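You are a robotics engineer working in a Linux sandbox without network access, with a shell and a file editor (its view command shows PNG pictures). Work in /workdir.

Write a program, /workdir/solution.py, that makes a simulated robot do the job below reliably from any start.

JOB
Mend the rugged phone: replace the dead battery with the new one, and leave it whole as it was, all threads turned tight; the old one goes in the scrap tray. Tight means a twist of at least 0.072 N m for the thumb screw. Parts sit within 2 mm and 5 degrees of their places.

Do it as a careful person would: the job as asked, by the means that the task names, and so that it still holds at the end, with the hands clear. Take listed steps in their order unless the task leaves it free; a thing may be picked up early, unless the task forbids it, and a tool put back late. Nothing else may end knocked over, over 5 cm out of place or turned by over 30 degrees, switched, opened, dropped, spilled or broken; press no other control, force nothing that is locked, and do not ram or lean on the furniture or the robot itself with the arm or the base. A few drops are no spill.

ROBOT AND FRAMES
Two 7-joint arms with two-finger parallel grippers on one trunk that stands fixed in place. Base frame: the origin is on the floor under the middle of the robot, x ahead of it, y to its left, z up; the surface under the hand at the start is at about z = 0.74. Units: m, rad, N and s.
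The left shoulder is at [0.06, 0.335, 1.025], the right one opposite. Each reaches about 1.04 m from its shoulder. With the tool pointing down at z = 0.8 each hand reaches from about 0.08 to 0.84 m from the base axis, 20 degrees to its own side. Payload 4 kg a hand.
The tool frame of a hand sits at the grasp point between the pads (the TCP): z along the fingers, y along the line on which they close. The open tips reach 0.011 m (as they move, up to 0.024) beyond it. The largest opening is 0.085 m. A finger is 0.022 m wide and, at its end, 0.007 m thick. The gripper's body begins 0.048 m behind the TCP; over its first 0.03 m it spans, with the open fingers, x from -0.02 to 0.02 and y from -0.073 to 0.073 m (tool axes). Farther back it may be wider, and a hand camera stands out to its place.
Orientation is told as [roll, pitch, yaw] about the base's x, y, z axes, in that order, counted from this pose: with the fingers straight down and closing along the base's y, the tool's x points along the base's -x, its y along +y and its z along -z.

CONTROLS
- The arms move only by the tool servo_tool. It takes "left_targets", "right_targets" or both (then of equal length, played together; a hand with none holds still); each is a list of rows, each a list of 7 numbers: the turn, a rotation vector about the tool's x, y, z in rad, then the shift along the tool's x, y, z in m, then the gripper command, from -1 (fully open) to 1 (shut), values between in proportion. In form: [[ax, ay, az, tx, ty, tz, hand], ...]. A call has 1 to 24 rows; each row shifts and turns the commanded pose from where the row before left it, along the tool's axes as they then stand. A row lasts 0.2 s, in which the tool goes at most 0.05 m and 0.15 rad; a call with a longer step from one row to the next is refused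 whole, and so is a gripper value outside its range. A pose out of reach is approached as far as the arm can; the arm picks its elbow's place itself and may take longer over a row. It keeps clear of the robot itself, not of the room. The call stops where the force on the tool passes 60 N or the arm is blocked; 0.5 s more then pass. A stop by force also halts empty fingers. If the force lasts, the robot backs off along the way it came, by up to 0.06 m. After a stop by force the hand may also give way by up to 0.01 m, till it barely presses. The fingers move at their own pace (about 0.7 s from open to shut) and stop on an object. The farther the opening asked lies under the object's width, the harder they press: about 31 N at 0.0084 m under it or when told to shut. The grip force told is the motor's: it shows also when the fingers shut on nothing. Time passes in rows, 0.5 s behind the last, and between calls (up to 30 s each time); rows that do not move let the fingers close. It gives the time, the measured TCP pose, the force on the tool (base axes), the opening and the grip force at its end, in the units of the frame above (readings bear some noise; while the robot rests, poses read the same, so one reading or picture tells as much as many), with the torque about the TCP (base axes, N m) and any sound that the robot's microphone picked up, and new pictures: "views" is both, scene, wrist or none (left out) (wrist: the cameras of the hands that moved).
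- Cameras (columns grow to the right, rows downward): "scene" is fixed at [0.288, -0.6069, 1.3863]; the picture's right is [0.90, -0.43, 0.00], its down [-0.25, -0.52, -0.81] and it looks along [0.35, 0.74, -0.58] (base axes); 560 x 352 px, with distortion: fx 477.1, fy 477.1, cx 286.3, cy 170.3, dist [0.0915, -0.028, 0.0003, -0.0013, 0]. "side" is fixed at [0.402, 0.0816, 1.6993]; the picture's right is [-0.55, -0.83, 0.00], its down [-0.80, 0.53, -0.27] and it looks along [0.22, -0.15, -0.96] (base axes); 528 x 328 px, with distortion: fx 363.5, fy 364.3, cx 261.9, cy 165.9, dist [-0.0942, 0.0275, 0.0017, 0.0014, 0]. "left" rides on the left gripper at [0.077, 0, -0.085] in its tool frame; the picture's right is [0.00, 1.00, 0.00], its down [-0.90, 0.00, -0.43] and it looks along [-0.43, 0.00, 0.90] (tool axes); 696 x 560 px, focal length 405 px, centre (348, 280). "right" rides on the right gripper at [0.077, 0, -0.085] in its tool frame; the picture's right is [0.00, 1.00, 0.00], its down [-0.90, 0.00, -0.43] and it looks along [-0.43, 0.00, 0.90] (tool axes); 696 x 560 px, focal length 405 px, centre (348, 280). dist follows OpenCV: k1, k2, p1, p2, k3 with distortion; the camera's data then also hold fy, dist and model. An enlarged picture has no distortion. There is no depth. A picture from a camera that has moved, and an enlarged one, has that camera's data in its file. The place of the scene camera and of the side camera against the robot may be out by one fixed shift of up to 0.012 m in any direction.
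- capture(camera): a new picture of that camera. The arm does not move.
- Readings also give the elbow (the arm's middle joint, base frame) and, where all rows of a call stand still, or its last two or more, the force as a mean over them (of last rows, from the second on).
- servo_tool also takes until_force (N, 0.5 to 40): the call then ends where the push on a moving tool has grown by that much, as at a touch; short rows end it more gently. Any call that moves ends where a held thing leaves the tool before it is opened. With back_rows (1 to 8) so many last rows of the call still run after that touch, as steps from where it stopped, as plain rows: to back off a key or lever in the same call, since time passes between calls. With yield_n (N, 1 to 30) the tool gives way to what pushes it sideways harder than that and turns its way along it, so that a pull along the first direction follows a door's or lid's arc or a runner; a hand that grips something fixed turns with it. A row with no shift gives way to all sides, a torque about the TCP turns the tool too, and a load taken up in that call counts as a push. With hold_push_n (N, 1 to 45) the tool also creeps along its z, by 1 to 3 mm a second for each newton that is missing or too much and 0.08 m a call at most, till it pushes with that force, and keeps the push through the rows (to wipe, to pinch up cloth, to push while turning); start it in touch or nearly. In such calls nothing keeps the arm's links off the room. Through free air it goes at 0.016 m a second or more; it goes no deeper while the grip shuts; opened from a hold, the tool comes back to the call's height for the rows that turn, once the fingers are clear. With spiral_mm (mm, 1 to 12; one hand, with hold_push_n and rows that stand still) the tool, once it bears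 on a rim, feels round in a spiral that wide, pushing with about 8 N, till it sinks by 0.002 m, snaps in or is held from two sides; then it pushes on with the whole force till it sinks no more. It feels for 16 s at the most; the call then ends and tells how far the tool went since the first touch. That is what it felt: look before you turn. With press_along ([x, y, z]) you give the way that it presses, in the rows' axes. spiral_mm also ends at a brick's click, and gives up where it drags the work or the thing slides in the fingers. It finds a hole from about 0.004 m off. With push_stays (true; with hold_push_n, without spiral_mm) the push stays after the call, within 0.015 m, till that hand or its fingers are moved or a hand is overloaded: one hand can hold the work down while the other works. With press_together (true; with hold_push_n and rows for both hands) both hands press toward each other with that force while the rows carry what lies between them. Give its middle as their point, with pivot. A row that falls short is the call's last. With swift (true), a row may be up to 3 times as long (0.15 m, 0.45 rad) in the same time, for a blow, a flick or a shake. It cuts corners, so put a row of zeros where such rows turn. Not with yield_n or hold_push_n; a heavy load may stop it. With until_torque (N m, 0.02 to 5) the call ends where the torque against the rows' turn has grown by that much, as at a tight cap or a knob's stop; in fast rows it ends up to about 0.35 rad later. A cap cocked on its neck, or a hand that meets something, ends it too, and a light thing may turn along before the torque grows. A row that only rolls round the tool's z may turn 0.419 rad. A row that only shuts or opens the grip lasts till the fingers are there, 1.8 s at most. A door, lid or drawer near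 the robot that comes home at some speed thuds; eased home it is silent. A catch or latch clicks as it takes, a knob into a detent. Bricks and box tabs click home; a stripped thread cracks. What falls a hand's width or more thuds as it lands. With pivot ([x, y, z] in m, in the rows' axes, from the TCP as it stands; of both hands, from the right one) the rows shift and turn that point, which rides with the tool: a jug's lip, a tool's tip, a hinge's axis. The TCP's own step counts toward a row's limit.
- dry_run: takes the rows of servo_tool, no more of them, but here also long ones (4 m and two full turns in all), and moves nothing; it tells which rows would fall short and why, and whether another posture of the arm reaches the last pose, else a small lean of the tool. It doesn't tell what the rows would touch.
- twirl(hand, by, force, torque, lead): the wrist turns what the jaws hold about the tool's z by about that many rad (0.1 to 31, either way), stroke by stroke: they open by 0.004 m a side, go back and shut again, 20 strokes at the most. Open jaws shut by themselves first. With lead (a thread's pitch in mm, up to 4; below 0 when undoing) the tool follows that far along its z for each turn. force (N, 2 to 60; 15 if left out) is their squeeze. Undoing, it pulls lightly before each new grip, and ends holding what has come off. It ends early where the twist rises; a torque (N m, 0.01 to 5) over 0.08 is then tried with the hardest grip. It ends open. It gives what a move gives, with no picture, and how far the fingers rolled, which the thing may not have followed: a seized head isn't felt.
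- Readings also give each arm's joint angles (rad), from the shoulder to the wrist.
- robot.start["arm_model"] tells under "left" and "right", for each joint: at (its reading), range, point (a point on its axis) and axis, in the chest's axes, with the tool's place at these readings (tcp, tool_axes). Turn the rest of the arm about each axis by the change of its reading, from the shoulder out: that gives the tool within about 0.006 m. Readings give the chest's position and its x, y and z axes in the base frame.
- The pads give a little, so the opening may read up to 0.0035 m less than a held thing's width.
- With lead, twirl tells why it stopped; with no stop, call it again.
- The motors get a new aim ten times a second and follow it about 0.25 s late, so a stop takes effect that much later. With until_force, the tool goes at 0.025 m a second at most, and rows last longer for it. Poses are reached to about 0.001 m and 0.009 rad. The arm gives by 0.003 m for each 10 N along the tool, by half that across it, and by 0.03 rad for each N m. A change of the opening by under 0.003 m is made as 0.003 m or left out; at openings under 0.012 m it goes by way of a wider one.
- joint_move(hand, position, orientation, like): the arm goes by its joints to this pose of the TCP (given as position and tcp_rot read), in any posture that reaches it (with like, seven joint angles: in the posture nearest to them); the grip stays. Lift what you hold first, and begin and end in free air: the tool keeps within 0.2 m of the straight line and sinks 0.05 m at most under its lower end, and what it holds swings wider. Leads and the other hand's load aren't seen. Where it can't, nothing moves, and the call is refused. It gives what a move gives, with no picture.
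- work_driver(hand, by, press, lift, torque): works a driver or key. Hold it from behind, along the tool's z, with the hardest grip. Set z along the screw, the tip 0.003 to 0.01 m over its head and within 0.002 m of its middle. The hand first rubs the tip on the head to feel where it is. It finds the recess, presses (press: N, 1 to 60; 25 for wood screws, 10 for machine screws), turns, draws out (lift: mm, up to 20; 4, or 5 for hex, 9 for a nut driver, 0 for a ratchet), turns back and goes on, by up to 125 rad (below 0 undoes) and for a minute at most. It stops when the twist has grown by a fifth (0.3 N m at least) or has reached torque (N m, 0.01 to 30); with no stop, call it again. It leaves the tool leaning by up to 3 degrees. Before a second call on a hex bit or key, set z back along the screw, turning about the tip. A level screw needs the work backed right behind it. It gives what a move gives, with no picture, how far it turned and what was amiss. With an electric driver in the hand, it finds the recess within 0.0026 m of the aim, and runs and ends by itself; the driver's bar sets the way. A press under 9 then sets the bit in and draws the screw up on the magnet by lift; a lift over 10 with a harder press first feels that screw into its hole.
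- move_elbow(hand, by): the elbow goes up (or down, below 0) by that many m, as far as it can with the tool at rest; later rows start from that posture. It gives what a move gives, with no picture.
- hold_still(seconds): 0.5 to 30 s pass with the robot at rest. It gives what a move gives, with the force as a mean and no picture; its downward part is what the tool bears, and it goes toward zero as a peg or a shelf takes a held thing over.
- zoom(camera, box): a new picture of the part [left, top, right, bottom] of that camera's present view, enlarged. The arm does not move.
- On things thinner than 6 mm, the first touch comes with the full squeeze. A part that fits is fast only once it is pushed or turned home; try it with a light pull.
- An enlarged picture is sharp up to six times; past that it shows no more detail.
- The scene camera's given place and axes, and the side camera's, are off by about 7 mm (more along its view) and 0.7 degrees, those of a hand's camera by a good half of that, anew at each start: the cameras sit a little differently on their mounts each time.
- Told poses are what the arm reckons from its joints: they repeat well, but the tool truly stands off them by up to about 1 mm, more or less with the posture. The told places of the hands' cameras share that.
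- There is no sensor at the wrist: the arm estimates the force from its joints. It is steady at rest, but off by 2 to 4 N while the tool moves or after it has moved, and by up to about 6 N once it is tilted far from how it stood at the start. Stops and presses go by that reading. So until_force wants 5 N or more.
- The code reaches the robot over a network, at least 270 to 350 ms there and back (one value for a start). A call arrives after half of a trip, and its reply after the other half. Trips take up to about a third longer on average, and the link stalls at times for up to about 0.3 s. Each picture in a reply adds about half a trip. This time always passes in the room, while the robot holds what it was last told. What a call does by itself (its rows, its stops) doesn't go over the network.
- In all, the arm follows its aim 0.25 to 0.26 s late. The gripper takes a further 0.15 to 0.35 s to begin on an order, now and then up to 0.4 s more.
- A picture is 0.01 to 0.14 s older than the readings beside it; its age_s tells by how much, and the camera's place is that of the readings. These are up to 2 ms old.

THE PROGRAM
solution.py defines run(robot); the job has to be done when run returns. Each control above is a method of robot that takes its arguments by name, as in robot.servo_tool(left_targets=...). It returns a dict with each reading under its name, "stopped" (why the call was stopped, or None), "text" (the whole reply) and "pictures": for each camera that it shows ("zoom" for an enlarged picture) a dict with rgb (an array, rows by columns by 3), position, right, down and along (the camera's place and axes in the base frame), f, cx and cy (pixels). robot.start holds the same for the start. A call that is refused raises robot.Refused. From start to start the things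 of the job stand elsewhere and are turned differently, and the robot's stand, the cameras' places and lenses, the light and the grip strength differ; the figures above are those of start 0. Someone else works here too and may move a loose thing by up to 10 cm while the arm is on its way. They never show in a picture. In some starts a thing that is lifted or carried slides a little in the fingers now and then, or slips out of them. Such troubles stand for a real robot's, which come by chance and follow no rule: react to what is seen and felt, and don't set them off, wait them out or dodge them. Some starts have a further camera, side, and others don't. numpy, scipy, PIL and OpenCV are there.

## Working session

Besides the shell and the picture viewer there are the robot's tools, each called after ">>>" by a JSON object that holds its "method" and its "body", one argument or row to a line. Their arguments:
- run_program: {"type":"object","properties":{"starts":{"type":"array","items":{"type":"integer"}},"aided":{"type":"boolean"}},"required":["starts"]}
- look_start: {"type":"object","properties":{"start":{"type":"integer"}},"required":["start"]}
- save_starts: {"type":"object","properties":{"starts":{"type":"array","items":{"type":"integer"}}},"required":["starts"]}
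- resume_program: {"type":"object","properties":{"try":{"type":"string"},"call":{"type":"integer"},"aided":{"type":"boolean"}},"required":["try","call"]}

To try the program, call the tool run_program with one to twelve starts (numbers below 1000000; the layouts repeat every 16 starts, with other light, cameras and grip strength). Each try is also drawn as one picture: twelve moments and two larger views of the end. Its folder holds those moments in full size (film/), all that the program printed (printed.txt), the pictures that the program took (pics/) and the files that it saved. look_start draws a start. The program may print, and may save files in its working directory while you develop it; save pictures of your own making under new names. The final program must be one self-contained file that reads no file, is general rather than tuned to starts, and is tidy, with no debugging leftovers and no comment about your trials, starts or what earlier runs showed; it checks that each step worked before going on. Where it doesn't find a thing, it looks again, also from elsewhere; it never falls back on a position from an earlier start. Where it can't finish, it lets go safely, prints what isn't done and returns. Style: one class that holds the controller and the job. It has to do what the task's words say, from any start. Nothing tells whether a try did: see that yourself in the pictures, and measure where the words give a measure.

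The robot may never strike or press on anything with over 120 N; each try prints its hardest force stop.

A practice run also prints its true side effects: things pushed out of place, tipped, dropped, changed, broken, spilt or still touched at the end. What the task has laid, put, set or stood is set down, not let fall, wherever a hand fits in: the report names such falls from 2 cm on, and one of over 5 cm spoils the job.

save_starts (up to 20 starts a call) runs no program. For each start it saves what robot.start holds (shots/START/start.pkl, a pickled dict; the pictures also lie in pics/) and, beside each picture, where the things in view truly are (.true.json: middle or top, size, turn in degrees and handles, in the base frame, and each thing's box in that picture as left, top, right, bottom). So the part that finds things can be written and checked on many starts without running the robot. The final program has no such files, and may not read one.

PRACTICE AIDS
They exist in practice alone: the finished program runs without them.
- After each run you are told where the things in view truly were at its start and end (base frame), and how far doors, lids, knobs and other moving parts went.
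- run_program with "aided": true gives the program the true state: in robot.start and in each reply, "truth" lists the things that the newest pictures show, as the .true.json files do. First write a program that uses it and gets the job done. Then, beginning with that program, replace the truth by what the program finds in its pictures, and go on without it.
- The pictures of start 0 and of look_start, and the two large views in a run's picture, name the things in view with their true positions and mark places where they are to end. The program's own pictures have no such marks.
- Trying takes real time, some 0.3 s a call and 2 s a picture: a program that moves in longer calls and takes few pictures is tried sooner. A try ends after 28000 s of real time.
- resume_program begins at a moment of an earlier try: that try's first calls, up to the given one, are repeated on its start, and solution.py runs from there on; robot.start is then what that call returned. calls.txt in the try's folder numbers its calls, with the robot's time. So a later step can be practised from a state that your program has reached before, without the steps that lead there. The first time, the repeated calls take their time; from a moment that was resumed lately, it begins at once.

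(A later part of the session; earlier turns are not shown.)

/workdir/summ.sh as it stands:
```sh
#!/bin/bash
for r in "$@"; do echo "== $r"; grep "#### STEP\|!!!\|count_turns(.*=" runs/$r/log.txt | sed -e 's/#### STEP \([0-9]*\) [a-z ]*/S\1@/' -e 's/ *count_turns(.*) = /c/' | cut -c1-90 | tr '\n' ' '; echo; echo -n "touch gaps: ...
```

```bash
cd /workdir && ./summ.sh 044_start{19,29,22,30,23,28,21,20,17,35} | grep -v "^S0"; for s in 19 29 22; do echo == $s; awk '/#### STEP 9 /,/#### STEP 10 /' runs/044_start$s/log.txt | grep -v "spot(\|match(\|capture\|^  >" | sed -e 's/ Tz=[-0-9.]*//' | cut -c1-170 | grep -B7 -A9 "!!!"; done
```

```text
== 044_start19
touch gaps: | S4 6.6 0.1 | S5 0.2 0.4 -0.1 | S6 3.2 1.2 | S7 0.3 -0.1 | S8 0.1 0.4 | S9 -0.8 0.2 -1.0 1.3 | S10 0.4 1.6 | S11 0.3 0.1 | S12 
offsets: 0.2 0.0 0.1 0.7 0.2 -0.1 1.0 -1.2 0.7 0.0 0.8 0.1 0.2 -0.0 
heard: pop'] heard: pop'] heard: snap'] heard: snap'] 
== 044_start29
touch gaps: | S4 6.4 -0.2 | S5 0.3 0.4 -0.2 | S6 3.1 0.1 | S7 0.6 0.1 | S8 0.7 0.5 | S9 0.4 1.7 -1.3 1.5 | S10 0.7 1.8 | S11 0.6 0.5 | S12 
offsets: -0.1 -0.2 -0.3 -0.4 -0.1 -0.0 0.7 -1.5 -0.1 0.1 0.0 -0.0 -0.3 0.0 
heard: pop'] heard: pop'] heard: snap'] heard: snap'] 
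== 044_start22
touch gaps: | S4 6.1 -0.2 | S5 1.2 0.3 -0.1 | S6 3.6 0.3 | S7 0.3 -0.3 | S8 1.2 0.5 | S9 0.3 0.8 -0.5 1.2 | S10 0.4 1.5 | S11 0.6 0.5 0.4 | S12 
offsets: -0.0 0.0 0.2 -0.3 -0.2 -0.0 0.0 -0.6 0.1 0.3 0.6 0.1 -0.0 0.3 -0.1 
heard: pop'] heard: pop'] heard: snap'] heard: snap'] 
== 044_start30
touch gaps: | S4 5.9 -0.5 | S5 -0.7 0.1 -0.3 | S6 3.0 -0.2 | S7 0.1 0.1 | S8 8.6 8.6 -0.8 -0.2 2.0 14.9 15.1 15.1 15.2 15.0 15.1 2.3 0.0 13.0 -0.0 | S9 0.0 0.9 | S10 0.2 1.1 | S11 0.3 0.4 | S12 
offsets: 0.2 0.1 0.5 0.7 0.8 -0.5 -0.0 -0.0 0.0 0.9 -0.0 0.8 0.1 0.5 0.3 -0.3 -0.0 
heard: pop'] heard: pop'] heard: snap'] heard: snap'] 
== 044_start23
touch gaps: | S4 6.5 -0.3 | S5 0.3 0.5 -0.1 | S6 3.7 -0.1 | S7 0.5 -0.4 | S8 -1.8 -2.3 -2.4 -2.4 -0.9 -2.6 -2.0 3.5 2.7 2.8 -3.4 0.0 0.3 0.1 | S9 0.8 -0.7 1.3 | S10 0.4 1.5 | S11 0.3 0.2 | S12 
offsets: 0.1 0.1 1.0 0.4 -1.0 -0.0 0.0 -0.0 1.1 -0.0 1.3 -0.0 0.0 -0.0 
heard: pop'] heard: pop'] heard: snap'] heard: snap'] 
== 044_start28
touch gaps: | S4 6.3 0.0 | S5 0.3 0.3 0.2 | S6 3.3 -0.1 | S7 0.2 -0.2 | S8 0.0 0.5 | S9 0.5 1.4 | S10 0.3 0.5 1.6 | S11 0.0 0.1 | S12 
offsets: -0.0 -0.1 0.2 0.1 0.2 -0.0 0.3 0.2 0.3 -0.0 -0.0 -0.0 
heard: pop'] heard: pop'] heard: snap'] heard: snap'] 
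== 044_start21
touch gaps: | S4 6.4 0.2 | S5 0.4 0.4 0.0 | S6 3.4 0.3 | S7 0.5 0.0 | S8 -0.4 0.0 | S9 -0.0 1.2 | S10 0.4 5.9 5.9 5.8 5.6 1.0 | S11 0.3 0.6 | S12 
offsets: 0.1 0.1 -0.3 -0.1 -0.1 -0.0 0.5 -0.0 2.3 -0.0 -0.3 -0.2 0.0 
heard: pop'] heard: pop'] heard: snap'] heard: snap'] 
== 044_start20
touch gaps: | S4 6.3 -0.6 | S5 0.5 0.2 -0.5 | S6 3.0 -0.1 | S7 0.5 -0.4 | S8 -0.2 0.5 | S9 0.2 1.3 | S10 0.9 1.6 | S11 0.8 0.5 | S12 
offsets: -0.1 -0.2 -0.1 -0.4 0.0 -0.0 0.3 0.0 0.6 -0.0 -0.2 -0.0 
heard: pop'] heard: pop'] heard: snap'] heard: snap'] 
== 044_start17
touch gaps: | S4 6.2 0.0 | S5 0.3 0.2 0.3 | S6 3.1 0.2 | S7 0.3 -0.5 | S8 -0.2 0.4 | S9 0.1 1.1 | S10 -0.0 6.4 1.6 | S11 0.3 0.5 | S12 
offsets: -0.2 0.3 0.5 0.5 0.0 -0.0 0.6 0.2 0.5 0.1 -0.1 0.0 
heard: pop'] heard: pop'] heard: snap'] heard: snap'] 
== 044_start35
touch gaps: | S4 6.7 0.0 | S5 0.6 0.5 -0.3 | S6 3.5 -0.2 | S7 0.4 -0.3 | S8 -0.0 0.6 | S9 0.7 1.4 | S10 0.9 2.0 | S11 0.2 0.5 | S12 
offsets: 0.2 0.4 0.1 0.1 0.1 -0.0 0.1 -0.0 -0.0 0.0 -0.1 -0.0 
heard: pop'] heard: pop'] heard: snap'] heard: snap'] 
== 19
      [183] r1  t=520.6 p=[0.62, -0.2692, 0.7714] e=[-0.1 -0.3 -0.4] r=[0.003, 0.0, -3.131] F=[1.1, -1.0, -0.8] w=0.0152 g=29.6   
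    load_offset() = 0.0010
      [185] r6  t=523.2 p=[0.6198, -0.2692, 0.7794] e=[-0.3 -0.3 -0.4] r=[0.003, 0.0, -3.131] F=[0.5, -1.8, 0.7] w=0.0152 g=29.5   
    take(connector, (0.6204,-0.2689,0.7529)y0.5t0.3, -3.1416) = True
      [186] r9  t=525.9 p=[0.647, -0.1199, 0.8113] e=[-0.5  0.4 -0.9] r=[0.003, 0.0, -3.131] F=[-2.1, -1.6, 1.2] w=0.0148 g=29.7   
      [187] r6  t=528.0 p=[0.6475, -0.1211, 0.7932] e=[-0.  -0.8 -0.8] r=[0.003, 0.0, -3.131] F=[1.3, -0.6, 1.4] w=0.0148 g=29.8   
    load_offset() = -0.0012
!!! Trouble: the connector has slid in the fingers.
      [189] r9  t=531.3 p=[0.6204, -0.2685, 0.8127] e=[-1.   0.4  0.5] r=[0.005, 0.0, -3.14] F=[-1.0, 0.0, 2.0] w=0.0148 g=29.2   
      [190] r2  t=532.5 p=[0.6205, -0.2683, 0.7869] e=[-0.9  0.5  0.7] r=[0.005, 0.0, -3.14] F=[-1.2, -2.2, -1.2] w=0.0148 g=29.7   
      [191] r13 {'until_force': 6} t=535.5 p=[0.6207, -0.2679, 0.7724] e=[-0.7  0.9  9.2] r=[0.005, 0.0, -3.14] F=[0.6, -1.5, 1.9] w=0.0148 g=29.3  row 10 (right hand): F
    touch([ 0.6214 -0.2689  0.7482]) = 0.0002
      [192] r1  t=536.9 p=[0.6206, -0.2679, 0.7723] e=[-0.8  1.  -0.1] r=[0.005, 0.0, -3.14] F=[0.5, -1.5, 1.4] w=0.0227 g=0.1   
      [193] r5  t=538.8 p=[0.6213, -0.2683, 0.7845] e=[-0.1  0.6  0.1] r=[0.005, 0.0, -3.14] F=[-1.4, -0.9, 0.0] w=0.0227 g=0.1   
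      [194] r8  t=541.3 p=[0.6133, -0.1197, 0.8334] e=[ 0.2  0.7 -0.8] r=[0.004, -0.002, 3.133] F=[-0.7, -1.4, 0.3] w=0.0852 g=0.0   
    measure_phone(-3.1416) = view
      [196] r6  t=543.9 p=[0.6139, -0.2678, 0.8179] e=[-0.4  0.2 -0.2] r=[0.003, -0.001, 3.136] F=[0.5, -2.4, 1.5] w=0.0852 g=0.0   
== 29
      [203] r1  t=588.8 p=[0.6509, -0.2558, 0.7724] e=[-0.7  1.  -0.2] r=[-0.009, 0.016, 3.135] F=[-1.6, -0.5, 0.5] w=0.0148 g=26.4   
    load_offset() = 0.0007
      [205] r6  t=591.3 p=[0.6515, -0.2563, 0.7804] e=[-0.2  0.5 -0.2] r=[-0.009, 0.016, 3.135] F=[-2.4, 1.8, 0.3] w=0.0148 g=26.3   
    take(connector, (0.6520,-0.2568,0.7523)y-0.2t0.3, -3.1416) = True
      [206] r12  t=594.6 p=[0.6969, -0.0211, 0.8133] e=[ 0.5 -0.4  0.5] r=[-0.007, 0.014, 3.142] F=[-2.3, 0.8, -1.0] w=0.0148 g=25.6   
      [207] r6  t=596.7 p=[0.6967, -0.0208, 0.7953] e=[ 0.3 -0.2  0.4] r=[-0.005, 0.014, 3.142] F=[-1.5, 0.5, -0.1] w=0.0148 g=26.1   
    load_offset() = -0.0015
!!! Trouble: the connector has slid in the fingers.
      [209] r12  t=600.4 p=[0.6503, -0.2566, 0.8124] e=[-1.   0.2 -0.3] r=[0.003, 0.021, 3.133] F=[-2.6, 0.0, 0.0] w=0.0148 g=26.4   
      [210] r2  t=601.6 p=[0.6502, -0.2563, 0.786] e=[-1.1  0.4  0. ] r=[0.003, 0.021, 3.133] F=[-3.1, 0.1, 0.5] w=0.0148 g=25.9   
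      [211] r13 {'until_force': 6} t=604.5 p=[0.6502, -0.2558, 0.7737] e=[-1.2  0.9 10.6] r=[0.003, 0.021, 3.134] F=[-2.6, 0.1, 0.4] w=0.0148 g=27.0  row 10 (right hand):
      [212] r6 {'until_force': 6} t=606.0 p=[0.6504, -0.2559, 0.7737] e=[-0.9  0.9 10.7] r=[0.003, 0.021, 3.134] F=[-2.5, 0.6, 0.8] w=0.0148 g=25.9  row 3 (right hand): F
    touch([ 0.6518 -0.2568  0.748 ]) = 0.0017
      [213] r1  t=607.9 p=[0.6504, -0.2558, 0.7737] e=[-0.9  1.  -0. ] r=[0.003, 0.021, 3.134] F=[-2.1, 0.8, 0.4] w=0.0232 g=0.1   
      [214] r5  t=610.0 p=[0.6513, -0.2558, 0.7853] e=[ 0.   1.  -0.4] r=[0.003, 0.021, 3.134] F=[-2.4, 0.9, -1.1] w=0.0232 g=0.0   
      [215] r10  t=612.8 p=[0.6636, -0.0203, 0.8343] e=[ 0.   0.4 -0.4] r=[-0.002, -0.002, 3.136] F=[-1.0, 1.3, 0.6] w=0.0853 g=0.1   
    measure_phone(-3.1416) = view
== 22
      [183] r1  t=518.6 p=[0.5563, -0.3047, 0.7715] e=[-0.4  0.4 -0.4] r=[-0.002, 0.002, -2.808] F=[0.7, 0.3, 0.5] w=0.0149 g=22.5   
    load_offset() = 0.0000
      [185] r6  t=521.4 p=[0.5563, -0.3043, 0.7802] e=[-0.4  0.8  0.3] r=[-0.002, 0.002, -2.808] F=[0.7, 0.2, 0.4] w=0.0149 g=22.9   
    take(connector, (0.5566,-0.3051,0.7519)y19.4t0.0, -3.1416) = True
      [186] r13  t=524.8 p=[0.6471, -0.0193, 0.8121] e=[ 0.7  0.4 -0.3] r=[0.003, 0.0, 3.139] F=[0.6, 1.7, -0.4] w=0.0149 g=22.8   
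      [187] r6  t=526.9 p=[0.6469, -0.0198, 0.7935] e=[ 0.4 -0.2 -0.7] r=[0.003, 0.0, 3.138] F=[0.9, 0.7, 1.7] w=0.0149 g=22.9   
    load_offset() = -0.0006
!!! Trouble: the connector has slid in the fingers.
      [189] r13  t=531.1 p=[0.5556, -0.305, 0.8119] e=[-0.8  0.1 -0.6] r=[0.0, 0.0, 3.14] F=[0.3, 1.9, -0.1] w=0.0149 g=22.3   
      [190] r2  t=532.4 p=[0.5565, -0.305, 0.7848] e=[ 0.   0.  -0.5] r=[0.0, 0.0, 3.14] F=[0.1, 0.2, -0.4] w=0.0149 g=22.5   
      [191] r13 {'until_force': 6} t=535.2 p=[0.5559, -0.3049, 0.772] e=[-0.6  0.1  9.7] r=[0.0, 0.0, 3.14] F=[1.1, 0.6, 3.4] w=0.0149 g=22.5  row 9 (right hand): FORCE; 
    touch([ 0.5564 -0.3051  0.7472]) = 0.0008
      [192] r1  t=536.7 p=[0.5559, -0.3048, 0.772] e=[-0.5  0.3 -0. ] r=[0.0, 0.0, 3.14] F=[1.4, 0.8, 3.0] w=0.0231 g=0.1   
      [193] r5  t=538.6 p=[0.5561, -0.3042, 0.7839] e=[-0.3  0.9 -0.1] r=[0.0, 0.002, 3.14] F=[1.6, 1.3, -0.8] w=0.0231 g=0.2   
      [194] r11  t=541.7 p=[0.6131, -0.0191, 0.835] e=[-0.1  0.5  0.6] r=[-0.009, 0.0, 3.138] F=[0.1, 1.5, 1.6] w=0.0851 g=0.0   
    measure_phone(-3.1416) = view
      [196] r9  t=545.0 p=[0.5504, -0.3046, 0.8172] e=[-0.3  0.2 -0.5] r=[-0.005, 0.0, 3.138] F=[0.7, 1.2, -0.1] w=0.0851 g=0.0   
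```

```bash
cd /workdir && awk '/#### STEP 8 /,/#### STEP 9 /' runs/044_start30/log.txt | grep -v "spot(\|match(\|capture\|^  >\|find(" | sed -e 's/ Tz=[-0-9.]*//' | cut -c1-170 | sed -n 28,62p; echo =====;  awk '/#### STEP 8 /,/#### STEP 9 /' runs/044_start23/log.txt | grep -v "spot(\|match(\|capture\|^  >\|find(" | sed -e 's/ Tz=[-0-9.]*//' | cut -c1-170 | grep -v "^      .* r[2-9] \|^      .* r1[0-9]  " | sed -n 1,70p
```

```text
      [173] r13 {'until_force': 6} t=504.7 p=[0.6768, -0.2134, 0.7724] e=[ 1.6 -0.4 17.4] r=[0.017, 0.003, -1.906] F=[-1.9, 0.7, -0.8] w=0.0632 g=0.0  row 7 (right hand):
      [174] r10 {'until_force': 6} t=506.6 p=[0.677, -0.2132, 0.7725] e=[ 1.8 -0.1 17.6] r=[0.018, 0.009, -1.909] F=[-2.4, -1.0, 0.9] w=0.0632 g=0.6  row 5 (right hand): 
    touch([ 0.6752 -0.2131  0.74  ], [ 0. -0.  1.]) = 0.0086
      [175] r5  t=508.5 p=[0.6763, -0.2133, 0.784] e=[ 1.1 -0.2 -0.4] r=[0.016, 0.007, -1.908] F=[-2.6, -0.2, -0.4] w=0.0632 g=0.1   
    take(new battery, (0.6752,-0.2131,0.7531)y-18.9t0.0, -1.5708, 0) = False
      [176] r6  t=510.7 p=[0.6738, -0.2183, 0.8177] e=[ 0.3 -0.1 -0.4] r=[0.014, 0.007, -1.908] F=[-1.5, 0.0, 0.8] w=0.0852 g=0.0   
    measure(new battery, (0.6752,-0.2131,0.7531)y-18.9t0.0) = (0.6750,-0.2132,0.7531)y-18.8t0.0
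      [178] r9  t=514.3 p=[0.6751, -0.2132, 0.7959] e=[ 0.   0.  -0.6] r=[0.005, -0.012, -0.337] F=[-2.1, 0.6, 0.4] w=0.0544 g=0.0   
      [179] r5 {'until_force': 8} t=516.2 p=[0.6754, -0.2134, 0.7791] e=[ 0.3 -0.2 -0.9] r=[0.005, -0.012, -0.337] F=[-1.7, 0.1, 0.0] w=0.0544 g=0.1   
      [180] r13 {'until_force': 6} t=519.5 p=[0.6759, -0.2126, 0.7652] e=[0.8 0.6 8.2] r=[0.004, -0.012, -0.337] F=[-1.4, -0.2, -0.2] w=0.0544 g=0.1  row 13 (right hand):
    touch([ 0.675  -0.2132  0.742 ], [ 0. -0.  1.]) = -0.0008
      [181] r4  t=521.3 p=[0.6758, -0.2129, 0.7691] e=[ 0.9  0.7 -0.1] r=[0.005, -0.014, -0.337] F=[-0.8, 0.2, -1.8] w=0.0544 g=0.0   
      [182] r1  t=523.5 p=[0.6758, -0.2131, 0.7692] e=[ 0.9  0.5 -0. ] r=[0.005, -0.012, -0.337] F=[-0.8, 0.1, -1.8] w=0.0448 g=36.0   
    load_offset() = 0.0008
      [184] r6  t=526.2 p=[0.6757, -0.2132, 0.7769] e=[ 0.8  0.4 -0.3] r=[0.005, -0.012, -0.337] F=[-0.3, 0.5, -1.2] w=0.0448 g=36.3   
    take(new battery, (0.6750,-0.2132,0.7531)y-18.8t0.0, 0.0000, 0) = True
      [185] r8  t=528.7 p=[0.6193, -0.1554, 0.813] e=[ 0.5  0.3 -0.7] r=[0.004, -0.014, -0.007] F=[-0.9, 0.8, 0.3] w=0.0448 g=36.5   
      [186] r2  t=530.0 p=[0.6199, -0.1555, 0.7825] e=[ 1.1  0.2 -0.5] r=[0.004, -0.014, -0.007] F=[-0.6, 0.3, -0.8] w=0.0448 g=36.6   
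      [187] r13 {'until_force': 6} t=533.2 p=[0.6198, -0.1558, 0.7689] e=[ 1.  -0.1  8.9] r=[0.004, -0.014, -0.007] F=[0.1, 1.0, 0.1] w=0.0448 g=36.5  row 11 (right hand)
    touch([ 0.6188 -0.1557  0.7451]) = -0.0002
      [188] r1  t=534.7 p=[0.6198, -0.1558, 0.7688] e=[ 1.  -0.1 -0.1] r=[0.003, -0.012, -0.007] F=[0.2, 1.0, -0.5] w=0.0528 g=0.1   
      [189] r5  t=536.6 p=[0.6199, -0.1553, 0.7814] e=[1.1 0.4 0.5] r=[0.004, -0.014, -0.007] F=[0.1, 0.3, -0.2] w=0.0528 g=0.0   
      [190] r9  t=539.6 p=[0.6201, -0.1612, 0.8172] e=[ 0.1 -0.1  0.2] r=[0.014, 0.002, -1.581] F=[-1.2, 0.3, 0.5] w=0.0848 g=0.1   
    measure(new battery, (0.6200,-0.1557,0.7520)y-0.4t0.8) = (0.6192,-0.1557,0.7520)y-0.5t0.8
      [192] r6  t=542.3 p=[0.6196, -0.1553, 0.7945] e=[ 0.4  0.3 -0.1] r=[0.014, 0.002, -1.581] F=[-2.0, 1.3, -0.3] w=0.0628 g=0.0   
      [193] r5 {'until_force': 8} t=544.2 p=[0.6199, -0.1553, 0.7769] e=[0.7 0.4 0.1] r=[0.014, 0.002, -1.581] F=[0.3, -0.1, -1.2] w=0.0628 g=0.0   
      [194] r13 {'until_force': 6} t=547.0 p=[0.6206, -0.1551, 0.7649] e=[ 1.4  0.6 11.1] r=[0.012, 0.002, -1.582] F=[-1.2, -0.8, 1.2] w=0.0628 g=0.6  row 10 (right hand)
      [195] r7 {'until_force': 6} t=548.8 p=[0.6208, -0.1553, 0.7649] e=[ 1.6  0.4 11. ] r=[0.012, 0.002, -1.582] F=[-1.8, -0.8, 0.8] w=0.0632 g=0.7  row 4 (right hand): 
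    touch([ 0.6192 -0.1557  0.7389], [ 0. -0.  1.]) = 0.0020
      [196] r4  t=550.5 p=[0.6201, -0.1546, 0.7694] e=[ 0.9  0.1 -0. ] r=[0.014, 0.001, -1.581] F=[-0.2, -0.2, -0.3] w=0.0628 g=0.0   
      [197] r1  t=552.0 p=[0.6201, -0.1547, 0.7691] e=[ 0.9 -0.  -0.3] r=[0.014, 0.001, -1.581] F=[-0.5, -0.4, -0.5] w=0.054 g=31.9   
    load_offset() = -0.0005
      [199] r6  t=554.6 p=[0.6203, -0.1545, 0.7775] e=[1.1 0.2 0.1] r=[0.014, 0.001, -1.581] F=[-0.8, 0.6, -0.6] w=0.054 g=31.6   
    take(new battery, (0.6192,-0.1557,0.7520)y-0.5t0.8, -1.5708) = True
      [200] r9  t=557.3 p=[0.6119, -0.0187, 0.8137] e=[ 1.2  0.2 -0. ] r=[0.014, 0.001, -1.581] F=[-0.9, 1.9, -1.6] w=0.054 g=31.7   
=====
#### STEP 8 put in the new battery 442.1
    recognise(view, new battery, (0.6329,-0.2266,0.7513)y-0.2t0.0, 0.2000) = (0.5941,-0.1854,0.7593)y-31.2t9.5 cpu5.3
    measure(new battery, (0.5941,-0.1854,0.7593)y-31.2t9.5) = (0.5965,-0.1840,0.7590)y-31.5t9.5
    seek(new battery, [ 0.6329 -0.2266     nan]) = (0.5965,-0.1840,0.7590)y-31.5t9.5
    measure_phone(-1.5708) = view
    measure(new battery, (0.5965,-0.1840,0.7590)y-31.5t9.5) = (0.5967,-0.1847,0.7589)y-31.4t9.5
    free_spots(view, [ 0.6329 -0.2266  0.7443], 0.1700, 0.7443, [0.0700, 0.0700], blu) = [[ 0.6689 -0.1726  0.7443], [ 0.7029 -0.2526  0.7443], [ 0.5709 -0.3026  0.7443]]
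    measure(new battery, (0.5967,-0.1847,0.7589)y-31.4t9.5) = (0.5965,-0.1843,0.7590)y-31.3t9.5
      [164] r13 {'until_force': 6} t=476.9 p=[0.5987, -0.1842, 0.7678] e=[1.9 0.1 7. ] r=[-0.14, -0.065, -2.108] F=[-0.5, 1.0, 1.6] w=0.0636 g=0.2  row 13 (right hand): F
    touch([ 0.5943 -0.1841  0.746 ], [ 0.1651 -0.0128  0.9862]) = -0.0018
      [166] r1  t=480.3 p=[0.6014, -0.1845, 0.7774] e=[ 2.4 -0.1  3.3] r=[-0.147, -0.065, -2.108] F=[-0.1, 0.6, 4.2] w=0.044 g=1.6   
      [167] r1  t=482.4 p=[0.6015, -0.1845, 0.7775] e=[ 2.5 -0.1  3.4] r=[-0.145, -0.065, -2.108] F=[-1.1, 1.4, -1.5] w=0.0629 g=0.0   
    take(new battery, (0.5965,-0.1843,0.7590)y-31.3t9.5, -1.5708, 0) = False
    measure(new battery, (0.5965,-0.1843,0.7590)y-31.3t9.5) = (0.5948,-0.1825,0.7593)y-30.9t9.5
      [173] r13 {'until_force': 6} t=495.2 p=[0.5967, -0.1822, 0.7697] e=[1.2 0.3 6.6] r=[-0.072, 0.145, -0.538] F=[-0.8, 0.2, 1.0] w=0.054 g=0.2  row 12 (right hand): FO
    touch([ 0.593  -0.1824  0.7483], [ 0.1651 -0.0128  0.9862]) = -0.0023
      [175] r1  t=498.6 p=[0.5989, -0.1835, 0.7783] e=[ 1.3 -0.8  2.4] r=[-0.065, 0.145, -0.539] F=[-1.2, -0.5, 4.1] w=0.0359 g=0.3   
      [176] r1  t=500.4 p=[0.5989, -0.1834, 0.7786] e=[ 1.3 -0.7  2.7] r=[-0.065, 0.145, -0.539] F=[-1.3, 0.3, -0.4] w=0.054 g=0.1   
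    take(new battery, (0.5948,-0.1825,0.7593)y-30.9t9.5, 0.0000, 0) = False
    measure(new battery, (0.5948,-0.1825,0.7593)y-30.9t9.5) = (0.5978,-0.1788,0.7588)y-30.4t9.5
      [182] r13 {'until_force': 6} t=513.4 p=[0.5953, -0.1855, 0.7677] e=[1.1 0.2 6.4] r=[-0.14, -0.062, -2.096] F=[-1.4, 0.3, 1.0] w=0.0629 g=0.0  row 13 (right hand): F
    touch([ 0.5917 -0.1855  0.7464], [ 0.1651 -0.0128  0.9862]) = -0.0024
      [184] r1  t=516.8 p=[0.5976, -0.1868, 0.7766] e=[ 1.2 -0.9  2.1] r=[-0.149, -0.063, -2.091] F=[-1.2, -0.7, 1.6] w=0.0451 g=0.3   
      [185] r1  t=518.2 p=[0.5958, -0.186, 0.7744] e=[-0.6 -0.1 -0.1] r=[-0.149, -0.063, -2.091] F=[-2.5, 0.3, -0.5] w=0.0633 g=0.1   
    take(new battery, (0.5978,-0.1788,0.7588)y-30.4t9.5, -1.5708, 0.0080) = False
    measure(new battery, (0.5978,-0.1788,0.7588)y-30.4t9.5) = (0.5954,-0.1767,0.7592)y-30.6t9.5
      [191] r13 {'until_force': 6} t=531.1 p=[0.6039, -0.1802, 0.7684] e=[1.1 0.6 6.5] r=[-0.068, 0.147, -0.533] F=[-2.0, 0.1, 2.1] w=0.054 g=0.3  row 13 (right hand): FO
    touch([ 0.6004 -0.1805  0.7471], [ 0.1651 -0.0128  0.9862]) = -0.0024
      [193] r1  t=534.5 p=[0.6055, -0.1811, 0.7776] e=[ 0.5 -0.2  2.9] r=[-0.065, 0.143, -0.532] F=[-0.3, -1.1, 5.7] w=0.0359 g=0.2   
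      [194] r1  t=536.4 p=[0.6055, -0.181, 0.7779] e=[ 0.5 -0.1  3.2] r=[-0.065, 0.141, -0.532] F=[-0.3, -0.2, 0.6] w=0.054 g=0.0   
    take(new battery, (0.5954,-0.1767,0.7592)y-30.6t9.5, 0.0000, 0.0080) = False
    measure(new battery, (0.5954,-0.1767,0.7592)y-30.6t9.5) = (0.5977,-0.1734,0.7589)y-29.4t9.5
      [200] r13 {'until_force': 6} t=549.3 p=[0.6035, -0.1664, 0.7681] e=[1.6 0.  7.9] r=[-0.145, -0.059, -2.074] F=[-1.6, 0.7, 1.4] w=0.0633 g=0.3  row 13 (right hand): 
    touch([ 0.5994 -0.1663  0.7454], [ 0.1651 -0.0128  0.9862]) = -0.0009
      [202] r1  t=552.3 p=[0.6058, -0.1667, 0.7762] e=[ 1.7 -0.1  2.7] r=[-0.145, -0.059, -2.073] F=[0.3, 0.2, 4.1] w=0.0451 g=1.2   
      [203] r1  t=554.3 p=[0.6059, -0.1665, 0.7763] e=[1.8 0.1 2.8] r=[-0.146, -0.061, -2.074] F=[-1.0, 1.1, -0.7] w=0.0633 g=0.1   
    take(new battery, (0.5977,-0.1734,0.7589)y-29.4t9.5, -1.5708, -0.0080) = False
    measure(new battery, (0.5977,-0.1734,0.7589)y-29.4t9.5) = (0.5952,-0.1719,0.7593)y-28.5t9.5
      [209] r13 {'until_force': 6} t=567.4 p=[0.5904, -0.1676, 0.7706] e=[1.5 0.6 6.2] r=[-0.066, 0.148, -0.496] F=[-1.4, 0.4, 1.0] w=0.0544 g=0.1  row 13 (right hand): F
    touch([ 0.5865 -0.168   0.7496], [ 0.1651 -0.0128  0.9862]) = -0.0026
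      [211] r1  t=570.8 p=[0.5925, -0.1686, 0.7797] e=[ 1.4 -0.3  2.5] r=[-0.065, 0.145, -0.496] F=[0.2, 0.4, 3.9] w=0.0363 g=0.8   
      [212] r1  t=572.6 p=[0.5924, -0.1686, 0.7798] e=[ 1.3 -0.3  2.6] r=[-0.067, 0.145, -0.496] F=[-0.5, 0.6, -0.5] w=0.0544 g=0.2   
    take(new battery, (0.5952,-0.1719,0.7593)y-28.5t9.5, 0.0000, -0.0080) = False
!!! Trouble: the new battery could not be gripped.
      [214] r1  t=575.8 p=[0.5913, -0.168, 0.7888] e=[-0.1  0.  -0.2] r=[-0.061, 0.152, -0.496] F=[-1.6, 0.8, 0.1] w=0.0625 g=0.0   
    measure_phone(-1.5708) = view
    measure(new battery, (0.5952,-0.1719,0.7593)y-28.5t9.5) = (0.5958,-0.1706,0.7593)y-28.7t9.5
    free_spots(view, [ 0.6329 -0.2266  0.7443], 0.1700, 0.7443, [0.0700, 0.0700], blu) = [[ 0.6689 -0.1726  0.7443], [ 0.7029 -0.2526  0.7443], [ 0.5669 -0.3006  0.7443]]
    measure(new battery, (0.5958,-0.1706,0.7593)y-28.7t9.5) = (0.5959,-0.1706,0.7592)y-28.8t9.5
      [226] r13 {'until_force': 6} t=598.5 p=[0.5976, -0.1713, 0.7679] e=[ 1.4 -0.7  6.8] r=[-0.145, -0.064, -2.068] F=[-2.5, 1.8, 2.1] w=0.0633 g=0.0  row 13 (right hand
    touch([ 0.5937 -0.1704  0.7463], [ 0.1651 -0.0128  0.9862]) = -0.0020
      [228] r1  t=601.7 p=[0.5984, -0.1711, 0.7733] e=[-0.  -0.3 -1.1] r=[-0.147, -0.064, -2.068] F=[-2.0, 0.7, 0.6] w=0.054 g=34.2   
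    load_offset() = -0.0010
    take(new battery, (0.5959,-0.1706,0.7592)y-28.8t9.5, -1.5708, 0) = True
      [235] r13 {'until_force': 6} t=613.6 p=[0.6693, -0.1737, 0.7692] e=[ 0.4 -0.1 12.6] r=[-0.002, 0.0, -1.581] F=[-1.1, 0.5, -0.1] w=0.054 g=34.0  row 10 (right hand):
    touch([ 0.6689 -0.1736  0.7416]) = 0.0035
      [237] r1  t=616.8 p=[0.6685, -0.1736, 0.7686] e=[-0.4  0.  -0.5] r=[-0.005, 0.0, -1.581] F=[-2.5, 0.9, -1.7] w=0.0625 g=0.0   
    measure(new battery, (0.6695,-0.1726,0.7548)y-0.6t0.1) = (0.6695,-0.1737,0.7548)y-0.5t0.1
      [243] r13 {'until_force': 6} t=627.9 p=[0.6702, -0.1734, 0.7683] e=[ 0.7  0.4 11.6] r=[0.013, 0.002, -1.581] F=[-2.5, -0.2, 1.1] w=0.0633 g=0.0  row 11 (right hand)
    touch([ 0.6695 -0.1737  0.7417], [ 0. -0.  1.]) = 0.0027
      [246] r1  t=632.6 p=[0.6695, -0.1726, 0.773] e=[ 0.  -0.2  0.1] r=[0.004, 0.0, -1.583] F=[-0.6, 1.0, 1.2] w=0.0451 g=0.5   
      [247] r1  t=634.0 p=[0.6694, -0.1727, 0.7728] e=[-0.1 -0.3 -0.1] r=[0.004, 0.0, -1.583] F=[-0.6, 0.9, 0.3] w=0.0633 g=0.0   
    take(new battery, (0.6695,-0.1737,0.7548)y-0.5t0.1, -1.5708) = False
    measure(new battery, (0.6695,-0.1737,0.7548)y-0.5t0.1) = (0.6703,-0.1729,0.7548)y-0.1t0.1
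    free_spots(view, [ 0.6329 -0.2266  0.7443], 0.1700, 0.7443, [0.0700, 0.0700], blu) = [[ 0.7029 -0.2526  0.7443], [ 0.5669 -0.3006  0.7443], [ 0.6189 -0.3766  0.7443]]
    measure(new battery, (0.6703,-0.1729,0.7548)y-0.1t0.1) = (0.6700,-0.1734,0.7548)y-0.1t0.1
      [257] r13 {'until_force': 6} t=651.2 p=[0.6707, -0.1734, 0.7686] e=[ 0.8 -0.  12. ] r=[0.006, -0.002, -1.576] F=[-1.9, 0.2, 1.0] w=0.0633 g=0.1  row 11 (right hand)
    touch([ 0.67   -0.1734  0.7417], [ 0. -0.  1.]) = 0.0028
      [261] r1  t=658.1 p=[0.6704, -0.172, 0.7729] e=[ 0.4  0.1 -0.1] r=[0.0, -0.002, -1.576] F=[-0.6, 0.8, 0.7] w=0.0451 g=0.1   
      [262] r1  t=659.5 p=[0.6701, -0.1723, 0.7724] e=[ 0.1 -0.2 -0.6] r=[0.0, -0.002, -1.576] F=[-0.8, 0.6, -0.5] w=0.0633 g=0.0   
```

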